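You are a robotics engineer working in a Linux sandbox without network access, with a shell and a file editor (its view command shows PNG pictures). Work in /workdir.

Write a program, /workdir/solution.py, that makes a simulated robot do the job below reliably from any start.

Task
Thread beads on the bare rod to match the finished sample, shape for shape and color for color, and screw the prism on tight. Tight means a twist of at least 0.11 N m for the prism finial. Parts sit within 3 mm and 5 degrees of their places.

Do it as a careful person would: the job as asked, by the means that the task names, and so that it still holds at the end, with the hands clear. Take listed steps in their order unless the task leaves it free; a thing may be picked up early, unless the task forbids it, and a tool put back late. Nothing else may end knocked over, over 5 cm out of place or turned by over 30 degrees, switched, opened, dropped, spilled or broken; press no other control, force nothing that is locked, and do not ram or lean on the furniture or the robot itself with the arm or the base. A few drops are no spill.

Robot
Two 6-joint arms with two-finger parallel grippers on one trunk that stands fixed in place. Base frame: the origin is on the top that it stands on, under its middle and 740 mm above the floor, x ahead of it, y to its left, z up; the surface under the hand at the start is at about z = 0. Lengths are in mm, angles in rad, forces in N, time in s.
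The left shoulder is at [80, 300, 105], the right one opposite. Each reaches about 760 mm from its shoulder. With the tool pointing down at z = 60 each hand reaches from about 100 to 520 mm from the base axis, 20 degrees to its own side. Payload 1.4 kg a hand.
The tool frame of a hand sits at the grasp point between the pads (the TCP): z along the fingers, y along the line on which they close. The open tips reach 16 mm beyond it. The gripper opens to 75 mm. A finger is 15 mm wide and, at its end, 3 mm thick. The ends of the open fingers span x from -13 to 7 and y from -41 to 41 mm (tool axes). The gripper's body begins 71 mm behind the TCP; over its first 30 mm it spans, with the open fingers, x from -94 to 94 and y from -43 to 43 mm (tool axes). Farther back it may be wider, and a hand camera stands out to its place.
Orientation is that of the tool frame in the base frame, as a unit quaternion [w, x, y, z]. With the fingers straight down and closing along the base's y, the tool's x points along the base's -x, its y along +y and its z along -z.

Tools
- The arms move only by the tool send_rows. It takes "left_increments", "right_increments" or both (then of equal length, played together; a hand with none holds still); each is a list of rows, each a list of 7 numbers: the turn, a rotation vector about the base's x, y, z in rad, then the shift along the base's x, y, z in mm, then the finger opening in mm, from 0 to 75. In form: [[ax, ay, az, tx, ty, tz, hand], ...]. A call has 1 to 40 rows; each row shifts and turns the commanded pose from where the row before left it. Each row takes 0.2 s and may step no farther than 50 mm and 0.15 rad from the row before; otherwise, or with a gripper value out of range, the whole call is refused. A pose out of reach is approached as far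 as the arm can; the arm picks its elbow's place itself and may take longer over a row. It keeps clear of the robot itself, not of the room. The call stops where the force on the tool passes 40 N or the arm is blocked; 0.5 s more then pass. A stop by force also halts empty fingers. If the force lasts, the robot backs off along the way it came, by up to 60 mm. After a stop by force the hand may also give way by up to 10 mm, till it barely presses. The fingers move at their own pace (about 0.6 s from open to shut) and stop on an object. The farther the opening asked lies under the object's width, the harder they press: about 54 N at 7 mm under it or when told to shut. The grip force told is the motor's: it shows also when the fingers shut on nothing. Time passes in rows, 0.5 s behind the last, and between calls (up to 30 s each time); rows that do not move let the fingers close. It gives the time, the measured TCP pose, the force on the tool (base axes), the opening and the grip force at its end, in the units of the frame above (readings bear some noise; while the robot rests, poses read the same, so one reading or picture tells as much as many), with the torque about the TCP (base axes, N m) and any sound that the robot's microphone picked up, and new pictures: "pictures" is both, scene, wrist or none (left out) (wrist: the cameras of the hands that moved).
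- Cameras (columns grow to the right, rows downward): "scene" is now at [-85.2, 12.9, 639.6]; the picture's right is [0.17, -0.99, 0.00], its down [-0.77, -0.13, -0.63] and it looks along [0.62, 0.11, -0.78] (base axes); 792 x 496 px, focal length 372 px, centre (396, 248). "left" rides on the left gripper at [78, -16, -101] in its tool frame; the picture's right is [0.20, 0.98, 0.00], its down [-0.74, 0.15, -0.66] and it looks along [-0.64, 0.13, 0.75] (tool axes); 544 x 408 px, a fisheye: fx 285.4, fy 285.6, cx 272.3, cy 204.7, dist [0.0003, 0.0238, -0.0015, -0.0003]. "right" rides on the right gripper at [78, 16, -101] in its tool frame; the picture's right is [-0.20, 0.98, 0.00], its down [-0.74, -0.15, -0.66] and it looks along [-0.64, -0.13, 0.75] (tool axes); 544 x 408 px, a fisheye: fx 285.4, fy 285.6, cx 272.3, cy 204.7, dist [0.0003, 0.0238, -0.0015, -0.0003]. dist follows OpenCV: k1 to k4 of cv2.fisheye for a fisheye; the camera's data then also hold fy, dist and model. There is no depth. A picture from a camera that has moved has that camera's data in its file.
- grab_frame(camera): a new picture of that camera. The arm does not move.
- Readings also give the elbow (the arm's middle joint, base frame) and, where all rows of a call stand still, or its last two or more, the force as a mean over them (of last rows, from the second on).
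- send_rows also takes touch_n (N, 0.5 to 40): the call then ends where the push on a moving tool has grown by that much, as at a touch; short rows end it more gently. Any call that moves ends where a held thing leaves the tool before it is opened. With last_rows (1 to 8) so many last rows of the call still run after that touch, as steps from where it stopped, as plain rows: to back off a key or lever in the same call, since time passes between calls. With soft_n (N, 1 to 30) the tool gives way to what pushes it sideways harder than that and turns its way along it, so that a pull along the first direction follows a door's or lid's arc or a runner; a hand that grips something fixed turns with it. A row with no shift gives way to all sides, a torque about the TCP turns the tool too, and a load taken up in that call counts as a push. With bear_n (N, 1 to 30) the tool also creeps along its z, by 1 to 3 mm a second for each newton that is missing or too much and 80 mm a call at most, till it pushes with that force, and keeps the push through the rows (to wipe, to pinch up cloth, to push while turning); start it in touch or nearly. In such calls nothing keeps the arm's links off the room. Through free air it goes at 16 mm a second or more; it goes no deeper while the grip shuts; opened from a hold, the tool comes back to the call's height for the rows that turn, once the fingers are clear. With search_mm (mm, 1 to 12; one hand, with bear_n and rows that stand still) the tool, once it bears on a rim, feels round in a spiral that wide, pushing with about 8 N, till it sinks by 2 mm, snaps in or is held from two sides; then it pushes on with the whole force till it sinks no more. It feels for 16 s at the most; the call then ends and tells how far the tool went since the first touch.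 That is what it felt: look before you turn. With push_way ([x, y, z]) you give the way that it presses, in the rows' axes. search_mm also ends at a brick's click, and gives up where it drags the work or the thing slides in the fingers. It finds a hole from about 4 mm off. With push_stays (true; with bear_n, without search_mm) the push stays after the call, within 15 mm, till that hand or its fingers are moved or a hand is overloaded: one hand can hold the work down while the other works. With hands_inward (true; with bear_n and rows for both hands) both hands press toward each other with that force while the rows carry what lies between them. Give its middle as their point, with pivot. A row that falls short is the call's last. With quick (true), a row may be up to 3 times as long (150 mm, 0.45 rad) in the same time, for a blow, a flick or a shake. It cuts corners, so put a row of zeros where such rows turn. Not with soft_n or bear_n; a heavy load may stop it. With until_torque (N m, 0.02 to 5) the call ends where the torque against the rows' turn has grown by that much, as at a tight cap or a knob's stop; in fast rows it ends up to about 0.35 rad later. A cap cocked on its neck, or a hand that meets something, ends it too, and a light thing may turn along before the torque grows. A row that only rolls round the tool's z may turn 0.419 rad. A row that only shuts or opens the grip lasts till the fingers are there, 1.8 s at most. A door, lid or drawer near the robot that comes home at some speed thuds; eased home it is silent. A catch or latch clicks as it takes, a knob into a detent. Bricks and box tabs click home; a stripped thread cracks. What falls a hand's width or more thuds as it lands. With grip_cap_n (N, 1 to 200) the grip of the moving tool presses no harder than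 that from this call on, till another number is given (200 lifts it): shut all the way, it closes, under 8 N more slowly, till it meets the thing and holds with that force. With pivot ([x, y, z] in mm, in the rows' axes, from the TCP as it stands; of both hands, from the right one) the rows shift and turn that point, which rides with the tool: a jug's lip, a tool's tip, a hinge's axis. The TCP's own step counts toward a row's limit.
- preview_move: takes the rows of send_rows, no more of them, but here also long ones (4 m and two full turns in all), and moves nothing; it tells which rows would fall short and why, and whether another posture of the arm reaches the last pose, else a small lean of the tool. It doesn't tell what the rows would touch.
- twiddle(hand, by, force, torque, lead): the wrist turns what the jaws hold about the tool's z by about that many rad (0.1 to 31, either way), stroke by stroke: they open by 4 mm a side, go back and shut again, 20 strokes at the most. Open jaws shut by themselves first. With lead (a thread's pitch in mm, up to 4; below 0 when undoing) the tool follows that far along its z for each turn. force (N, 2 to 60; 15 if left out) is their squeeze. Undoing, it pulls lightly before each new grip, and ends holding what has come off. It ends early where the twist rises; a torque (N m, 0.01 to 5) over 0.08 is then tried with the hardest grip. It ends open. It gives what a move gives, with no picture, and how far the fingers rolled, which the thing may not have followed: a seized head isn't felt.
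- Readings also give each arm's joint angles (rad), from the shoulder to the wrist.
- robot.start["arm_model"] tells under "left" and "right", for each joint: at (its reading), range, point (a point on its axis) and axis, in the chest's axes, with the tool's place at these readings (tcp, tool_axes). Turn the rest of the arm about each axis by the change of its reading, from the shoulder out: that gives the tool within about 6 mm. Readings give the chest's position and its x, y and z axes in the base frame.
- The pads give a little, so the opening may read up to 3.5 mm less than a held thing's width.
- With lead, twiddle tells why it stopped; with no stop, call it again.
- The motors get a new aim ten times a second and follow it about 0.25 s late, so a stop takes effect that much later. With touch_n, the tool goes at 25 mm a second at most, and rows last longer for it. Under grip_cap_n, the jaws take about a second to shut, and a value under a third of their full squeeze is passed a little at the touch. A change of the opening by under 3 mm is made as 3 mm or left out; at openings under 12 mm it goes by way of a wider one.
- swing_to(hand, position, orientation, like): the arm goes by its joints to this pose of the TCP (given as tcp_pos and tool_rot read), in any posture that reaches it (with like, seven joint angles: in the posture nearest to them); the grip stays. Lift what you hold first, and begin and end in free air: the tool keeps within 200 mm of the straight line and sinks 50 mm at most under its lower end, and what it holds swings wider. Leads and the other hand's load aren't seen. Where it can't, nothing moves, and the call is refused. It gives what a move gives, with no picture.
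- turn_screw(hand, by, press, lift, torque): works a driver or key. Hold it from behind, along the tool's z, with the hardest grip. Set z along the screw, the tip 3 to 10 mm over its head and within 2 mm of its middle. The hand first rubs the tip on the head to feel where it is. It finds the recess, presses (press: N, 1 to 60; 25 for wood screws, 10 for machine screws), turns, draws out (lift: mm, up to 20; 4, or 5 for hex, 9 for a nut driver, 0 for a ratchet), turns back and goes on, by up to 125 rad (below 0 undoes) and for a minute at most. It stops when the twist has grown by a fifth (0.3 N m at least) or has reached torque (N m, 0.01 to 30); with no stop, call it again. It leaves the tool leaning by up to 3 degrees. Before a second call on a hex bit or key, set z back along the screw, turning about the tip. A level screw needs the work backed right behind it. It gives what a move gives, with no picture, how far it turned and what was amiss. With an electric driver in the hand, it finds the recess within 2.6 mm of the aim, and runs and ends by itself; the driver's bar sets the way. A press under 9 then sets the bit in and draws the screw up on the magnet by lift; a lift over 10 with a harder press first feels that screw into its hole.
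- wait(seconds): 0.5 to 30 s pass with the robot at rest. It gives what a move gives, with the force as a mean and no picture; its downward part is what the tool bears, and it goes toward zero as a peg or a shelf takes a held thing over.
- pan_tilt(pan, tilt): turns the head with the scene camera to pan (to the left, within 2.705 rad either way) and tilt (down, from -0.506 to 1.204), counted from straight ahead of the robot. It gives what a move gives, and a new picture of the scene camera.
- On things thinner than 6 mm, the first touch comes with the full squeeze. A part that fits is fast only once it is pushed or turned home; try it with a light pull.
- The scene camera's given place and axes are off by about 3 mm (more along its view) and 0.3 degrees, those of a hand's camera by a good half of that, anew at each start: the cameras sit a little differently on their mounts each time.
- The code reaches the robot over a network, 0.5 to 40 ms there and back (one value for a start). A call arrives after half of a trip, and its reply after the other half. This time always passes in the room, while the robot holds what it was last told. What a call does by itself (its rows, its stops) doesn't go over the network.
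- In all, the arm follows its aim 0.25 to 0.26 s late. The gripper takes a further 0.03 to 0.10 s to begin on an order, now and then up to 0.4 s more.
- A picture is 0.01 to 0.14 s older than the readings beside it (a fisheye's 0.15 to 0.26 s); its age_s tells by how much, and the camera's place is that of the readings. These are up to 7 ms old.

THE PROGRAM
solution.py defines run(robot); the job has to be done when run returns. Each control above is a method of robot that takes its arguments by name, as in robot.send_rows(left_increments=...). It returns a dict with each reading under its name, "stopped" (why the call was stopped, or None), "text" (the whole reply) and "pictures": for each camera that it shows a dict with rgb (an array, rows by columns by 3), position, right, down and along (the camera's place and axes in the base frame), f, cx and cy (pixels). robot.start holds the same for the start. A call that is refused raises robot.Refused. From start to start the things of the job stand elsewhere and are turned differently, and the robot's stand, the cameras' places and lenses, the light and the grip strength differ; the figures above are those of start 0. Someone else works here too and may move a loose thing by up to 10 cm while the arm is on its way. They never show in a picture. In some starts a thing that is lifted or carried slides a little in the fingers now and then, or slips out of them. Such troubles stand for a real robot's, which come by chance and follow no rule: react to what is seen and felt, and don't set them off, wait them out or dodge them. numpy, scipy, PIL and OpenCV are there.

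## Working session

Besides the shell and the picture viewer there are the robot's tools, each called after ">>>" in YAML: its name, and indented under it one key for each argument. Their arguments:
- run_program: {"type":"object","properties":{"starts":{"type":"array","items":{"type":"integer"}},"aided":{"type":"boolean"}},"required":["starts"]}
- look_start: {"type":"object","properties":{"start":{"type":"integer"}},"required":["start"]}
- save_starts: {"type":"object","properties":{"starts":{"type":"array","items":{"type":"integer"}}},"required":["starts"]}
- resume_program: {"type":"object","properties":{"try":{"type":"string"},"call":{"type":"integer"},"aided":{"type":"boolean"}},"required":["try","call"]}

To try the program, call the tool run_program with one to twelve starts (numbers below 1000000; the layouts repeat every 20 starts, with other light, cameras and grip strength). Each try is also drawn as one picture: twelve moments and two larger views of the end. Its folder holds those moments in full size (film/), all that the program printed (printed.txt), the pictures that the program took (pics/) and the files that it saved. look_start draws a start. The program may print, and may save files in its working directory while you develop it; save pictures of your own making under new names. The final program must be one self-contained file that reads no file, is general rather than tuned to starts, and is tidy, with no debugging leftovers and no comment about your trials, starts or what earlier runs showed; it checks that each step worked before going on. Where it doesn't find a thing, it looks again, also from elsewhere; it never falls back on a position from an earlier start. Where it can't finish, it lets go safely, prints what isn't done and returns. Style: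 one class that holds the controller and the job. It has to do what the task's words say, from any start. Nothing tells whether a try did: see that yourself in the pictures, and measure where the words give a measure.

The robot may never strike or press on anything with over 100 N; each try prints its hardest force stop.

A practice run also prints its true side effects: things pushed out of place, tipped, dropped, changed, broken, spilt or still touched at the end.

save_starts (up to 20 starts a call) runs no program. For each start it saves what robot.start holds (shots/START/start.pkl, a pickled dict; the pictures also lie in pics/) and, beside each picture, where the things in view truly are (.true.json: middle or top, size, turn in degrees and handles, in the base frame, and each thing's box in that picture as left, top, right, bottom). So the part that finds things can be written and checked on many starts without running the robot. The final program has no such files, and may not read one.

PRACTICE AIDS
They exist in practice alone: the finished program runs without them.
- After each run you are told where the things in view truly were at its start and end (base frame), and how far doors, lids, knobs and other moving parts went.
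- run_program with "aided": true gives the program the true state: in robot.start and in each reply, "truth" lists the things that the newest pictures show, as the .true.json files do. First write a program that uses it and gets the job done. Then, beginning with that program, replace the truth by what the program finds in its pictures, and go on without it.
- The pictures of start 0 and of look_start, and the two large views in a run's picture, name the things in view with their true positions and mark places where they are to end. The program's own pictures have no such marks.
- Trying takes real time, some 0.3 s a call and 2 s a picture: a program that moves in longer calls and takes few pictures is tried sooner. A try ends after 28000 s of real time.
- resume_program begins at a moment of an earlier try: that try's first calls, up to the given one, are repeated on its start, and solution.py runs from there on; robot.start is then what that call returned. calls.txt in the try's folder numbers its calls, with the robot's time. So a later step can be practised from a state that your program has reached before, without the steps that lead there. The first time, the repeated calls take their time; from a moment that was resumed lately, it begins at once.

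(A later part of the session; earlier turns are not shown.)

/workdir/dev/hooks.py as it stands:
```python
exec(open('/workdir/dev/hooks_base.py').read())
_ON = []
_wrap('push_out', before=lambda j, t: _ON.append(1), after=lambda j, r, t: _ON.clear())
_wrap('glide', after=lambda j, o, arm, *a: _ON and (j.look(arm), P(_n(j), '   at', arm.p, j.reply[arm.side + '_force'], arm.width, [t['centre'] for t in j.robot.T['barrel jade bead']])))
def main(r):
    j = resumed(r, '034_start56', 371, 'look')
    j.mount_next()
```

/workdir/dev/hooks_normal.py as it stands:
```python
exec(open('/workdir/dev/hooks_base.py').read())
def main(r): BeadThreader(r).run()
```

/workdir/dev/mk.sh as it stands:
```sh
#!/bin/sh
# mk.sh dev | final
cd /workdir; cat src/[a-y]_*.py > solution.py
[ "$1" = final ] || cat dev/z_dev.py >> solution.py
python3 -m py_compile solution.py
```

```bash
cd /workdir && cp dev/hooks_normal.py dev/hooks.py && cat src/b_outline.py src/d_finding.py src/e_calibration.py
```

```text
# ---------------------------------------------------------------- the things and their outlines in pictures

def lathe(profile, sides=32):
    """The vertices of a turned body with this profile of (radius, z)."""
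    radius, z = np.array(profile, float).T
    return apply(yawed(np.arange(sides) * 2 * np.pi / sides)[:, None], np.c_[radius, 0 * z, z]).reshape(-1, 3)


def bead_shape(half, sides=32, tilts=(90,)):
    """A bead from half its profile; besides upright, it can rest with its hole at these tilts in degrees."""
    return SimpleNamespace(vertices=lathe(half + [(r, -z) for r, z in half], sides), sides=sides,
                           tilts=np.r_[0, tilts] * DEG, height=2 * half[-1][1])


SHAPES = {
    "flat": bead_shape([(17.6, 4.6), (16.5, 5.9), (13.4, 7)]),
    "round": bead_shape([(np.sqrt(15.55 ** 2 - z * z), z) for z in (0, 3, 5.8, 8.4, 10.7, 12.6, 14)],
                        tilts=range(33, 91)),
    "faceted": bead_shape([(16.15, 4.5), (8.7, 13)], 8, (51, 90)),
    "cube": bead_shape([(15.3, 9.7), (10, 11)], 4),
    "barrel": bead_shape([(12.15, 0), (11.8, 4.5), (10.85, 9), (9.4, 13)]),
}
HUES = {"amber": 27, "brass": 43, "green": 140, "blue": 221, "violet": 265, "pink": 342}
FOOT_HALF, FOOT_TOP, SEAT, ROD_TOP, SAMPLE_TOP, PRISM_HALF, PRISM_RADIUS = 55, 31, 36, 263.5, 316, 30, 17
BEDDING = 0.2
FOOT_FACE = lathe([(FOOT_HALF * np.sqrt(2), 0)], 4) @ yawed(np.pi / 4)
NUT = lathe([(10.5, -30), (10.5, -26.5), (8.6, -15)])
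NUT_MIDDLE = -22
LIT_RIM = lathe([(17.1, 5.2)])
GLASS = lathe([(8, -15), (16, -6), (16, 9), (0.5, 30)], 16)
FINGER_FACES = np.array([[0, -1, 0, 0], [0, 1, 0.25, 8.5], [1, 0, 0, 8.5], [0, 0, 1, 17], [0, 0, -1, 100],
                         [-0.66, 0, 0.75, 15], [-1, 0, 0, 75]])
OPPONENT = np.array([[1, 1, 1], [2, -1, -1], [0, np.sqrt(3), -np.sqrt(3)]], np.float32).T / 3


def make_view(picture):
    """A picture as lightness and two colour channels, rid of its colour cast, with its camera."""
    rgb = cv2.GaussianBlur(np.asarray(picture["rgb"], np.float32), (0, 0), 0.7)
    pixels = rgb[::4, ::4].reshape(-1, 3)
    grey = pixels[(np.ptp(pixels, axis=1) < 0.25 * pixels.max(1)) & (pixels.min(1) > 35) & (pixels.max(1) < 240)]
    cast = np.median(grey / grey.mean(1, keepdims=True), axis=0) if len(grey) else 1
    p, R = picture_pose(picture)
    angles, radii = np.linspace(0, np.pi, 1000), None
    if "dist" in picture:
        radii = angles * np.polyval([*picture["dist"][::-1], 1], np.minimum(angles, 1.4) ** 2)
    return SimpleNamespace(image=(rgb / cast) @ OPPONENT, p=p, R=R, angles=angles, radii=radii, jaws=[],
                           f=np.array([picture["f"], picture.get("fy", picture["f"])]),
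                           centre=np.array([picture["cx"], picture["cy"]]))


def project(view, points):
    local = ((points - view.p)[..., None, :] @ view.R)[..., 0, :]
    if view.radii is None:
        return local[..., :2] / np.maximum(local[..., 2:], 1) * view.f + view.centre
    radius = np.interp(np.arctan2(norm(local[..., :2]), local[..., 2]), view.angles, view.radii)
    return unit(local[..., :2]) * radius[..., None] * view.f + view.centre


def ray(view, pixel):
    flat = (pixel - view.centre) / view.f
    angle = np.arctan(norm(flat)) if view.radii is None else np.interp(norm(flat), view.radii, view.angles)
    return view.R @ np.r_[unit(flat) * np.sin(angle), np.cos(angle)]


def in_frame(view, points, border=8):
    pixels = project(view, points)
    return ((pixels > border) & (pixels < np.array(view.image.shape[1::-1]) - border)).all(-1)


def sample(view, pixels):
    grid = np.float32(pixels).reshape(-1, pixels.shape[-2], 2)
    return cv2.remap(view.image, grid, None, cv2.INTER_LINEAR, borderMode=cv2.BORDER_REPLICATE).reshape(
        *pixels.shape[:-1], 3)


def outline(view, vertices, count=64):
    """Points on the edge that a convex body shows to the camera, their pixels and the outward normals there."""
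    pixels = project(view, vertices)
    ring = cv2.convexHull(np.float32(pixels), returnPoints=False)[:, 0]
    ring = np.r_[ring, ring[0]]
    along = np.r_[0, np.cumsum(norm(np.diff(pixels[ring], axis=0)))]
    points = interpolate((np.arange(count) + [[0.5], [0.51]]) * along[-1] / count, along, vertices[ring])
    here, ahead = project(view, points)
    return points[0], here, unit(ahead - here) @ [[0, -1], [1, 0]]


def behind_fingers(view, points):
    covered = np.zeros(len(points), bool)
    for p, R in view.jaws:
        near, far = (((x - p) @ R) @ FINGER_FACES[:, :3].T - FINGER_FACES[:, 3] for x in (points, view.p))
        crossing = near / (near - far + 1e-9)
        covered |= (np.where(near > 0, np.where(far > 0, 1, crossing), 0).max(1)
                    < np.where(far > 0, np.where(near > 0, 0, crossing), 1).min(1))
    return covered


def contrast(view, colour, pixels, normals):
    """How much these pixels look like the edge of a thing of this colour."""
    step = sample(view, pixels - normals) - sample(view, pixels + normals)
    if colour in HUES:
        return step @ np.float32([0, np.cos(HUES[colour] * DEG), np.sin(HUES[colour] * DEG)])
    return {"white": step[..., 0], "black": -step[..., 0]}.get(colour, norm(step))


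def best_shift(view, traces, reach):
    """The shift in pixels that lays outlines on the strongest edges."""
    steps = np.arange(-np.ceil(reach), np.ceil(reach) + 1)
    shifts = np.stack(combinations(steps, steps), -1)
    strength = sum(np.log1p(np.maximum(contrast(view, colour, pixels + shifts[:, None], normals), 0) / 3).sum(1)
                   for colour, _, pixels, normals in traces)
    return shifts[np.argmax(strength * (1 - 0.05 * (norm(shifts) / (reach + 1)) ** 2))]


def find_edges(view, colour, pixels, normals):
    """For each pixel: how far along its normal the nearest edge lies, and how much to trust that."""
    offsets = np.arange(-3, 3.1, 0.5)
    profile = contrast(view, colour, pixels[:, None] + offsets[:, None] * normals[:, None], normals[:, None])
    peak = np.clip(np.argmax(profile * np.exp(-offsets ** 2 / 18), axis=1), 2, len(offsets) - 3)
    before, top, after = (profile[np.arange(len(peak)), peak + k] for k in (-2, 0, 2))
    between = np.clip((after - before) / np.maximum(2 * (2 * top - before - after), 1e-3), -1, 1)
    return offsets[peak] + between, np.clip((top - 1.5) / max(3, 0.4 * np.median(top)), 0, 1)


def fit(views, parts, p, R, spread, reach=0.0, span=np.inf):
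    """Moves a body of convex (vertices, colour) parts till its outline lies on the edges in the views.

    spread is the doubt in its shift and turn, reach how far off it is sought, and span how far from its middle
    the outline counts. The result's match runs from 0 to 1; its score tells like shapes apart.
    """
    change, spread = np.zeros(7), np.r_[spread, 0.4] + 1e-4
    for stage in range(0 if reach else 1, 6):
        at, axes, rows = p + change[:3], turn(change[3:6]) @ R, []
        for view in views:
            traces = []
            for vertices, colour in parts:
                trace = outline(view, at + vertices @ axes.T)
                kept = in_frame(view, trace[0], 3) & ~behind_fingers(view, trace[0])
                kept &= np.abs((trace[0] - at) @ axes[:, 2]) < span
                traces.append((colour, *(x[kept | (kept.sum() < 8)] for x in trace)))
            shift = None if stage else best_shift(view, traces, min(40, reach * view.f[0] / norm(at - view.p)))
            for colour, points, pixels, normals in traces:
                if stage:
                    miss, trust = find_edges(view, colour, pixels + change[6] * normals, normals)
                else:
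                    miss, trust = normals @ shift, np.ones(len(normals))
                slope = ((project(view, points + 0.1 * np.eye(3)[:, None]) - pixels) * normals).sum(-1).T / 0.1
                rows.append(np.c_[slope, np.cross(points - at, slope), np.ones(len(miss)), miss, trust])
        rows = np.vstack(rows)
        J, miss, trust = rows[:, :7], rows[:, 7], rows[:, 8]
        weight = 2 * trust / (1 + (miss / (np.inf, 2, 1, 0.6, 0.6, 0.6)[stage]) ** 2)
        step = np.linalg.solve(J.T * weight @ J + np.diag(spread ** -2), J.T @ (weight * miss) - change / spread ** 2)
        change, miss = change + step, miss - J @ step
    return SimpleNamespace(p=p + change[:3], R=turn(change[3:6]) @ R,
                           match=np.mean(trust * np.exp(-miss ** 2)) * np.exp(-(change[6] / 1.5) ** 4),
                           score=np.mean(trust / (1 + (miss / 0.4) ** 2)) - 0.1 * change[6] ** 2)


# ---------------------------------------------------------------- finding things

WORK_LOW, WORK_HIGH = np.array([-60, -600]), np.array([700, 600])
CLUTTER_TOP = 85
HOLE_POSES = (yawed(np.arange(0, 360, 3) * DEG) @ pitched(np.arange(0, 91, 3) * DEG)[:, None]).reshape(-1, 3, 3)


def table_grid(step, z):
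    x, y = np.meshgrid(*(np.arange(a, b, step) for a, b in zip(WORK_LOW, WORK_HIGH)), indexing="ij")
    return np.stack([x, y, 0 * x + z], -1).astype(float)


CELLS = table_grid(5, 0)


def mat_lightness(view):
    grid = table_grid(10, 0)
    seen = in_frame(view, grid)
    return np.median(sample(view, project(view, grid))[seen][:, 0]) if seen.any() else 100.0


def peaks(values, threshold, apart, count):
    values = np.float32(values)
    rows, columns = np.nonzero((values > threshold) & (values >= cv2.dilate(values, np.ones((apart, apart)))))
    return [(rows[i], columns[i]) for i in np.argsort(-values[rows, columns])[:count]]


def colour_masks(values):
    strength = norm(values[..., 1:])
    saturation = (strength > 7) * strength / (values[..., 0] + 1)
    off = np.abs(wrap(bearing(values[..., 1:])[..., None] - DEG * np.float32(list(HUES.values()))))
    hue = np.where(off.min(-1) < 25 * DEG, off.argmin(-1), -1)
    return {colour: (hue == i) & (saturation > (0.12 if colour == "pink" else 0.18)) for i, colour in enumerate(HUES)}


def colour_blobs(view, known=()):
    """Colour, line of sight and angular width of each compact patch of a bead's or the nut's colour."""
    masks = colour_masks(view.image)
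    brass = masks.pop("brass")
    masks["amber"] |= brass
    for colour, mask in masks.items():
        mask = np.uint8(mask)
        for thing in known:
            if thing.colour == colour and view.key in thing.fits:
                edge = outline(view, thing.p + SHAPES[thing.shape].vertices @ thing.R.T)[1]
                cv2.fillConvexPoly(mask, np.int32(np.round(edge)), 0)
        count, labels, stats, centres = cv2.connectedComponentsWithStats(
            cv2.morphologyEx(mask, cv2.MORPH_OPEN, np.ones((5, 5))))
        for i in range(1, count):
            width, height, area = stats[i, 2:]
            if area > 0.3 * max(width, height) ** 2:
                nut = colour == "amber" and brass[labels == i].mean() > 0.6
                yield "brass" if nut else colour, ray(view, centres[i]), 2 * np.sqrt(area / np.pi) / view.f[0]


def landing(view, way, z):
    return view.p + way * (z - view.p[2]) / min(way[2], -1e-3)


def disc_spots(view):
    """Places on the table that are lighter or darker all round than their surroundings, as flat beads are."""
    grid = table_grid(2, 9)
    values = sample(view, project(view, grid))
    light, plain = np.log(5 + values[..., 0]), cv2.blur(np.float32(sum(colour_masks(values).values())), (9, 9)) < 0.4
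    core, inner, outer = (np.array([np.roll(light, np.round(way * r / 2).astype(int), (0, 1))
                                    for way in yawed(np.arange(16) * np.pi / 8)[:, :2, 0]]) for r in (6, 14, 28))
    for colour, full in (("white", 0.3), ("black", -0.15)):
        score = np.clip(np.r_[core - outer, inner - outer] / full, -1, 1).mean(0) * (plain & in_frame(view, grid))
        for cell in peaks(cv2.blur(score, (5, 5)), 0.5, 21, 6):
            yield colour, grid[cell]


def hole_depths(view, p, length):
    """For each way that the hole of a bead at p may run: how much darker than its rim the hole's mouth shows."""
    axes = HOLE_POSES[:, :, 2]
    facing = axes @ unit(view.p - p)
    mouths = p + np.sign(facing)[:, None] * axes * length / 2
    rings = mouths[:, None] + lathe([(1.5, 0), (5, 0)], 10) @ inverse(HOLE_POSES)
    light = np.log(5 + sample(view, project(view, rings))[..., 0])
    return np.minimum(np.percentile(light[:, 1::2], 15, axis=1) - light[:, ::2].mean(1), 1) * (np.abs(facing) > 0.35)


def shapes_of(colour):
    return list(SHAPES) if colour in HUES else ["flat"]


def rest_poses(shape, axis):
    """The poses in which a bead can rest with its hole near this axis."""
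    model, tilt = SHAPES[shape], np.arctan2(norm(axis[:2]), abs(axis[2]))
    tilt = model.tilts[np.argmin(np.abs(model.tilts - tilt))]
    if tilt == 0:
        return yawed(np.arange(0, 2 * np.pi / model.sides, 0.27))
    return (yawed(bearing(axis)) @ pitched(tilt) @ yawed(np.pi / model.sides))[None]


def fit_loose_bead(view, colour, base, shape, axes, reach):
    """The best fit of a bead that rests on a point with its hole along one of these axes."""
    fits = []
    for R in np.vstack([rest_poses(shape, axis) for axis in axes]):
        vertices, upright = SHAPES[shape].vertices, R[2, 2] > 0.99
        part = (vertices, colour) if colour != "white" else (LIT_RIM, colour) if upright else (vertices, None)
        doubt = 0.3 if upright else 0.02 if shape == "round" else 0.12
        fits.append(fit([view], [part], base + (vertices @ R[2]).max() * UP, R, [3, 3, 3, 0, 0, doubt], reach))
    return max(fits, key=lambda found: found.score)


def convincing(view, colour, shape, found):
    """Whether a fit is close enough for a new thing, given the depth of colour and the darkness inside it."""
    if shape == "prism":
        return found.match > 0.45
    edge = outline(view, found.p + SHAPES[shape].vertices @ found.R.T)[1]
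    rings = sample(view, edge.mean(0) + np.multiply.outer([0.35, 0.55, 0.75, 1.6], edge - edge.mean(0)))
    inside = rings[:3] / (1 + np.median(rings[3, :, 0]))
    depth = np.percentile(norm(inside[..., 1:]), 75)
    if colour == "black":
        return depth < 0.2 and found.match > 0.15 + np.median(inside[..., 0])
    if colour == "white":
        return depth < 0.2 and found.match > 0.77
    return colour != "amber" or depth > 0.26


def fit_threaded_bead(view, colour, base, shape, reach=3):
    """The best fit of a bead that sits on a rod, judged by its flanks alone."""
    model = SHAPES[shape]
    return max((fit([view], [(model.vertices, colour)], base + model.height / 2 * UP, R, [3, 3, 3, 0, 0, 0.3], reach,
                    model.height / 2 - 0.3) for R in rest_poses(shape, UP)), key=lambda found: found.score)


def fit_prism(view, nut, reach):
    """The best fit of a lying prism whose nut is near a place."""
    parts = [(NUT, "brass"), (GLASS, None)]
    return max((fit([view], parts, nut - NUT_MIDDLE * axes[:, 2], axes, [3, 3, 3, 0, 0, 0.2], reach)
                for axes in yawed(np.arange(0, 360, 15) * DEG) @ pitched(np.pi / 2)), key=lambda found: found.match)


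def fit_nut(view, p):
    """The fit of an upright prism whose middle is near p, by its nut."""
    return fit([view], [(NUT, "brass")], p, np.eye(3), [4, 4, 3, 0, 0, 0], 7)


def rod_part(length):
    return lathe([(2.5, -length), (2.5, -1.2), (1.4, 0)], 16), "brass"


def find_feet(view):
    """The marble feet in a picture, each with whether it carries a bare rod or beads."""
    grid = table_grid(4, FOOT_TOP)
    marble = np.float32((sample(view, project(view, grid))[..., 0] > 1.25 * mat_lightness(view)) & in_frame(view, grid))
    cover = 1.7 * cv2.blur(marble, (23, 23)) - 1.4 * cv2.blur(marble, (45, 45))
    feet = []
    for cell in peaks(cv2.blur(cover, (5, 5)), 0.3, 21, 10):
        foot = max((fit([view], [(FOOT_FACE, "white")], grid[cell], yawed(yaw), [20, 20, 0, 0, 0, 0.3], 22)
                    for yaw in np.arange(0, 90, 10) * DEG), key=lambda found: found.match)
        column = np.linspace(foot.p, foot.p * LEVEL + ROD_TOP * UP, 100)
        foot.bare = fit([view], [rod_part(220)], column[-1], foot.R, [3, 3, 0, 0.02, 0.02, 0], 6).match > 0.4
        foot.beaded = sum(mask.mean() > 0.04 for mask in colour_masks(sample(view, project(view, column))).values()) > 2
        if foot.match > 0.5:
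            feet.append(foot)
    return sorted(feet, key=lambda foot: -foot.match)


def find_wall(view):
    """How far ahead the table meets the wall."""
    x, y = np.meshgrid(np.arange(500, 900, 2.0), np.arange(-600, 600, 4.0), indexing="ij")
    light = np.log(5 + sample(view, project(view, np.stack([x, y, 0 * x], -1)))[..., 0])
    steps = np.abs(np.median(light[6:] - light[:-6], axis=1))
    return x[np.argmax(np.minimum(steps, 0.13)) + 5, 0]


def mark_clutter(view, room, occupied):
    """Marks the table's cells on which something unknown shows; those behind the arms stay as they were."""
    values = sample(view, project(view, CELLS))
    light = values[..., 0] / (1.0 + cv2.medianBlur(np.uint8(np.minimum(values[..., 0], 255)), 45))
    odd = (light < 0.6) | (light > 1.3) | (norm(values[..., 1:]) > 4 + 0.05 * values[..., 0])
    odd &= (cv2.blur(np.float32(odd), (3, 3)) > 0.4) & (CELLS[..., 0] > 72)
    known = SimpleNamespace(blocks=np.add(room.blocks, [0, 0, 0, 0, 0, 14, 10]), balls=room.balls[:0])
    odd[odd] = ~hidden(view.p, CELLS[odd], known, 0)
    height, radius = room.balls[:, 2:].T
    for cells, size in ((odd & ~occupied, radius + height / 20),
                        (~odd & occupied, radius * np.minimum(1, 0.45 + height / 600))):
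        cells &= in_frame(view, CELLS)
        arms = SimpleNamespace(blocks=[], balls=np.c_[room.balls[:, :3], size])
        occupied[cells] ^= ~hidden(view.p, CELLS[cells], arms, 0)


def clutter_blocks(occupied):
    cells = CELLS[occupied][:, :2]
    tiles, blocks = cells // 60 @ [1, 100], []
    for tile in np.unique(tiles):
        if (tiles == tile).sum() > 3:
            centre, size, angle = cv2.minAreaRect(np.float32(cells[tiles == tile]))
            blocks.append(block(centre, CLUTTER_TOP, 4, angle * DEG, np.array(size) / 2))
    return blocks


def colour_at(views, p):
    """The colour of the bead that sits at p on a rod, seen from the side."""
    votes, lights = dict.fromkeys(HUES, 0.0), []
    for view in views:
        front = p + 11 * unit((view.p - p) * LEVEL) @ yawed(np.linspace(-0.7, 0.7, 9))
        values = sample(view, project(view, front + np.multiply.outer([[-1], [0], [1]], UP)))
        lights.append(np.median(values[..., 0]) / np.median(view.image[:int(view.centre[1]), :, 0]))
        for colour, mask in colour_masks(values).items():
            votes[colour] += mask.mean() / len(views)
    colour = max(votes, key=votes.get)
    return colour if votes[colour] > 0.35 else "white" if np.mean(lights) > 0.65 else "black"


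def centre_on_column(view, p):
    """Shifts a side view so that the coloured beads of a column at p fall on its axis."""
    across, offsets = unit(np.cross(UP, view.p - p)), np.arange(-35, 35.1, 0.5)
    points = p * LEVEL + np.outer(offsets, across) + np.arange(SEAT, ROD_TOP)[:, None, None] * UP
    masks = colour_masks(sample(view, project(view, points[in_frame(view, points).all(1)])))
    rows = np.vstack([mask for colour, mask in masks.items() if colour != "brass"])
    rows = rows[(rows.sum(1) > 36) & (rows.sum(1) < 72)]
    if len(rows):
        view.p = view.p - np.median(rows @ offsets / rows.sum(1)) * across


def read_stack(views, p):
    """The beads on a finished rod from the bottom up, with how well each shape fits; none if they don't add up."""
    def facing(z):
        point = p * LEVEL + z * UP
        clear = [view for view in views if in_frame(view, point, 20) and not behind_fingers(view, point[None])[0]]
        return sorted(clear or views, key=lambda view: abs(unit(view.p - point)[2]))[:2]

    @lru_cache(maxsize=None)
    def best_from(z):
        if z > top - 10:
            return -2 * abs(z - top), []
        colour = colour_at(facing(z + 7.5), p * LEVEL + (z + 7.5) * UP)
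        scores = {shape: np.mean([fit_threaded_bead(view, cue, p * LEVEL + z * UP, shape).score
                                  for view in facing(z + 12) for cue in (colour, None)]) for shape in shapes_of(colour)}
        options = []
        for shape, score in scores.items():
            if score > max(scores.values()) - 0.08:
                merit, above = best_from(z + SHAPES[shape].height)
                bead = SimpleNamespace(colour=colour, shape=shape, scores={**scores, shape: max(scores.values())})
                options.append((merit + (score - 0.5) * SHAPES[shape].height, [bead] + above))
        return max(options, key=lambda option: option[0])

    top = SAMPLE_TOP - 2 * PRISM_HALF
    for view in views:
        centre_on_column(view, p)
    for view in facing(top):
        nut = fit_nut(view, p * LEVEL + (top + PRISM_HALF) * UP)
        view.p = view.p + (nut.match > 0.25) * (top + PRISM_HALF - nut.p[2]) * UP
    beads = best_from(SEAT)[1]
    height = SEAT + sum(SHAPES[bead.shape].height for bead in beads)
    return beads if abs(height - top) < 5 and min(bead.scores[bead.shape] for bead in beads) > 0.2 else []


# ---------------------------------------------------------------- calibration

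def camera_pose(camera, state):
    """The true pose of a hand camera for its joint readings and play, or of the scene camera for its given pose."""
    if camera.side == "scene":
        R = turn(state[..., 3:])
        return state[..., :3] + R @ camera.errors[:3], R @ turn(camera.errors[3:])
    return eye_pose(camera, state[..., :6], state[..., 6])


def align(view, things):
    """Turns a roughly known view so that the coloured beads in it fall on the known ones; tells whether they do."""
    pairs = [(way, unit(thing.p - view.p)) for colour, way, width in colour_blobs(view) for thing in things
             if thing.colour == colour and 15 < width * norm(thing.p - view.p) < 45
             and norm(way - unit(thing.p - view.p)) < 0.35]
    if len(pairs) < 3:
        return False
    seen, known = np.swapaxes(pairs, 0, 1)
    first, second = np.triu_indices(len(pairs), 1)

    def frames(ways):
        middle, across = unit(ways[first] + ways[second]), unit(ways[first] - ways[second])
        return np.stack([middle, across, np.cross(middle, across)], -1)

    turns = frames(known) @ inverse(frames(seen))
    agree = np.exp(-(norm(seen @ inverse(turns) - known) / 0.04) ** 2)
    best = np.argmax(agree.sum(1) + 5 * np.trace(turns, axis1=1, axis2=2))
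    if agree[best].sum() < 2.4:
        return False
    view.R = Rotation.align_vectors(known, seen, agree[best])[0].as_matrix() @ view.R
    return True


def calibrate(cameras, things, rounds=4):
    """Adjusts the errors of both arms and the scene camera, and the things' places, to all that was sighted."""
    things = [thing for thing in things if thing.sights]
    edges = np.cumsum([0] + [len(camera.errors) for camera in cameras])
    places = np.reshape([thing.p for thing in things], (-1, 3))
    mean = np.r_[ERROR_MEAN, ERROR_MEAN, np.zeros(6), places[:, :2].ravel()]
    spread = np.r_[ERROR_SPREAD, ERROR_SPREAD, HEAD_ERROR_SPREAD, np.full(2 * len(things), 30)]
    x = np.concatenate([camera.errors for camera in cameras] + [places[:, :2].ravel()])
    groups = [[(i, s.state, s.way, s.offset, s.doubt) for i, thing in enumerate(things) for s in thing.sights.values()
               if s.side == camera.side] for camera in cameras]
    groups = {k: [np.array(column) for column in zip(*group)] for k, group in enumerate(groups) if group}

    def misses(k, values):
        index, states, ways, offsets, doubts = groups[k]
        cameras[k].errors = values[edges[k]:edges[k + 1]]
        places[:, :2] = values[edges[-1]:].reshape(-1, 2)
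        p, R = camera_pose(cameras[k], states)
        return (apply(inverse(R), unit(places[index] + offsets - p)) - ways) / doubts[:, None]

    for left in range(rounds)[::-1]:
        normal, pull = np.eye(len(x)), (mean - x) / spread
        for k, (index, *_) in groups.items():
            miss, J = misses(k, x), np.zeros((len(index), 3, len(x)))
            for j in range(edges[k], edges[k + 1]):
                J[..., j] = (misses(k, x + 1e-4 * spread * (np.arange(len(x)) == j)) - miss) / 1e-4
            for axis in (0, 1):
                nudge = np.r_[np.zeros(edges[-1]), np.tile(np.eye(2)[axis], len(things))]
                columns = edges[-1] + 2 * index + axis
                J[np.arange(len(index)), :, columns] = (misses(k, x + 1e-4 * spread * nudge) - miss) / 1e-4
            weight = np.repeat(1 / (1 + (norm(miss) / 2 ** max(1, left)) ** 2), 3)
            J = J.reshape(-1, len(x))
            normal += J.T * weight @ J
            pull -= J.T @ (weight * miss.ravel())
        x = x + spread * np.linalg.solve(normal, pull)
    for k in groups:
        misses(k, x)
    for thing, p in zip(things, places):
        thing.p = p
```

```bash
cd /workdir && cat dev/hooks.py && sh dev/mk.sh dev && cp -r src src_bak39 && awk 'length>120' src/*.py; df -h . | tail -1; du -sh runs
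```

```text
exec(open('/workdir/dev/hooks_base.py').read())
def main(r): BeadThreader(r).run()
/dev/vda        252G   21G   61G  26% /
20G	runs
```

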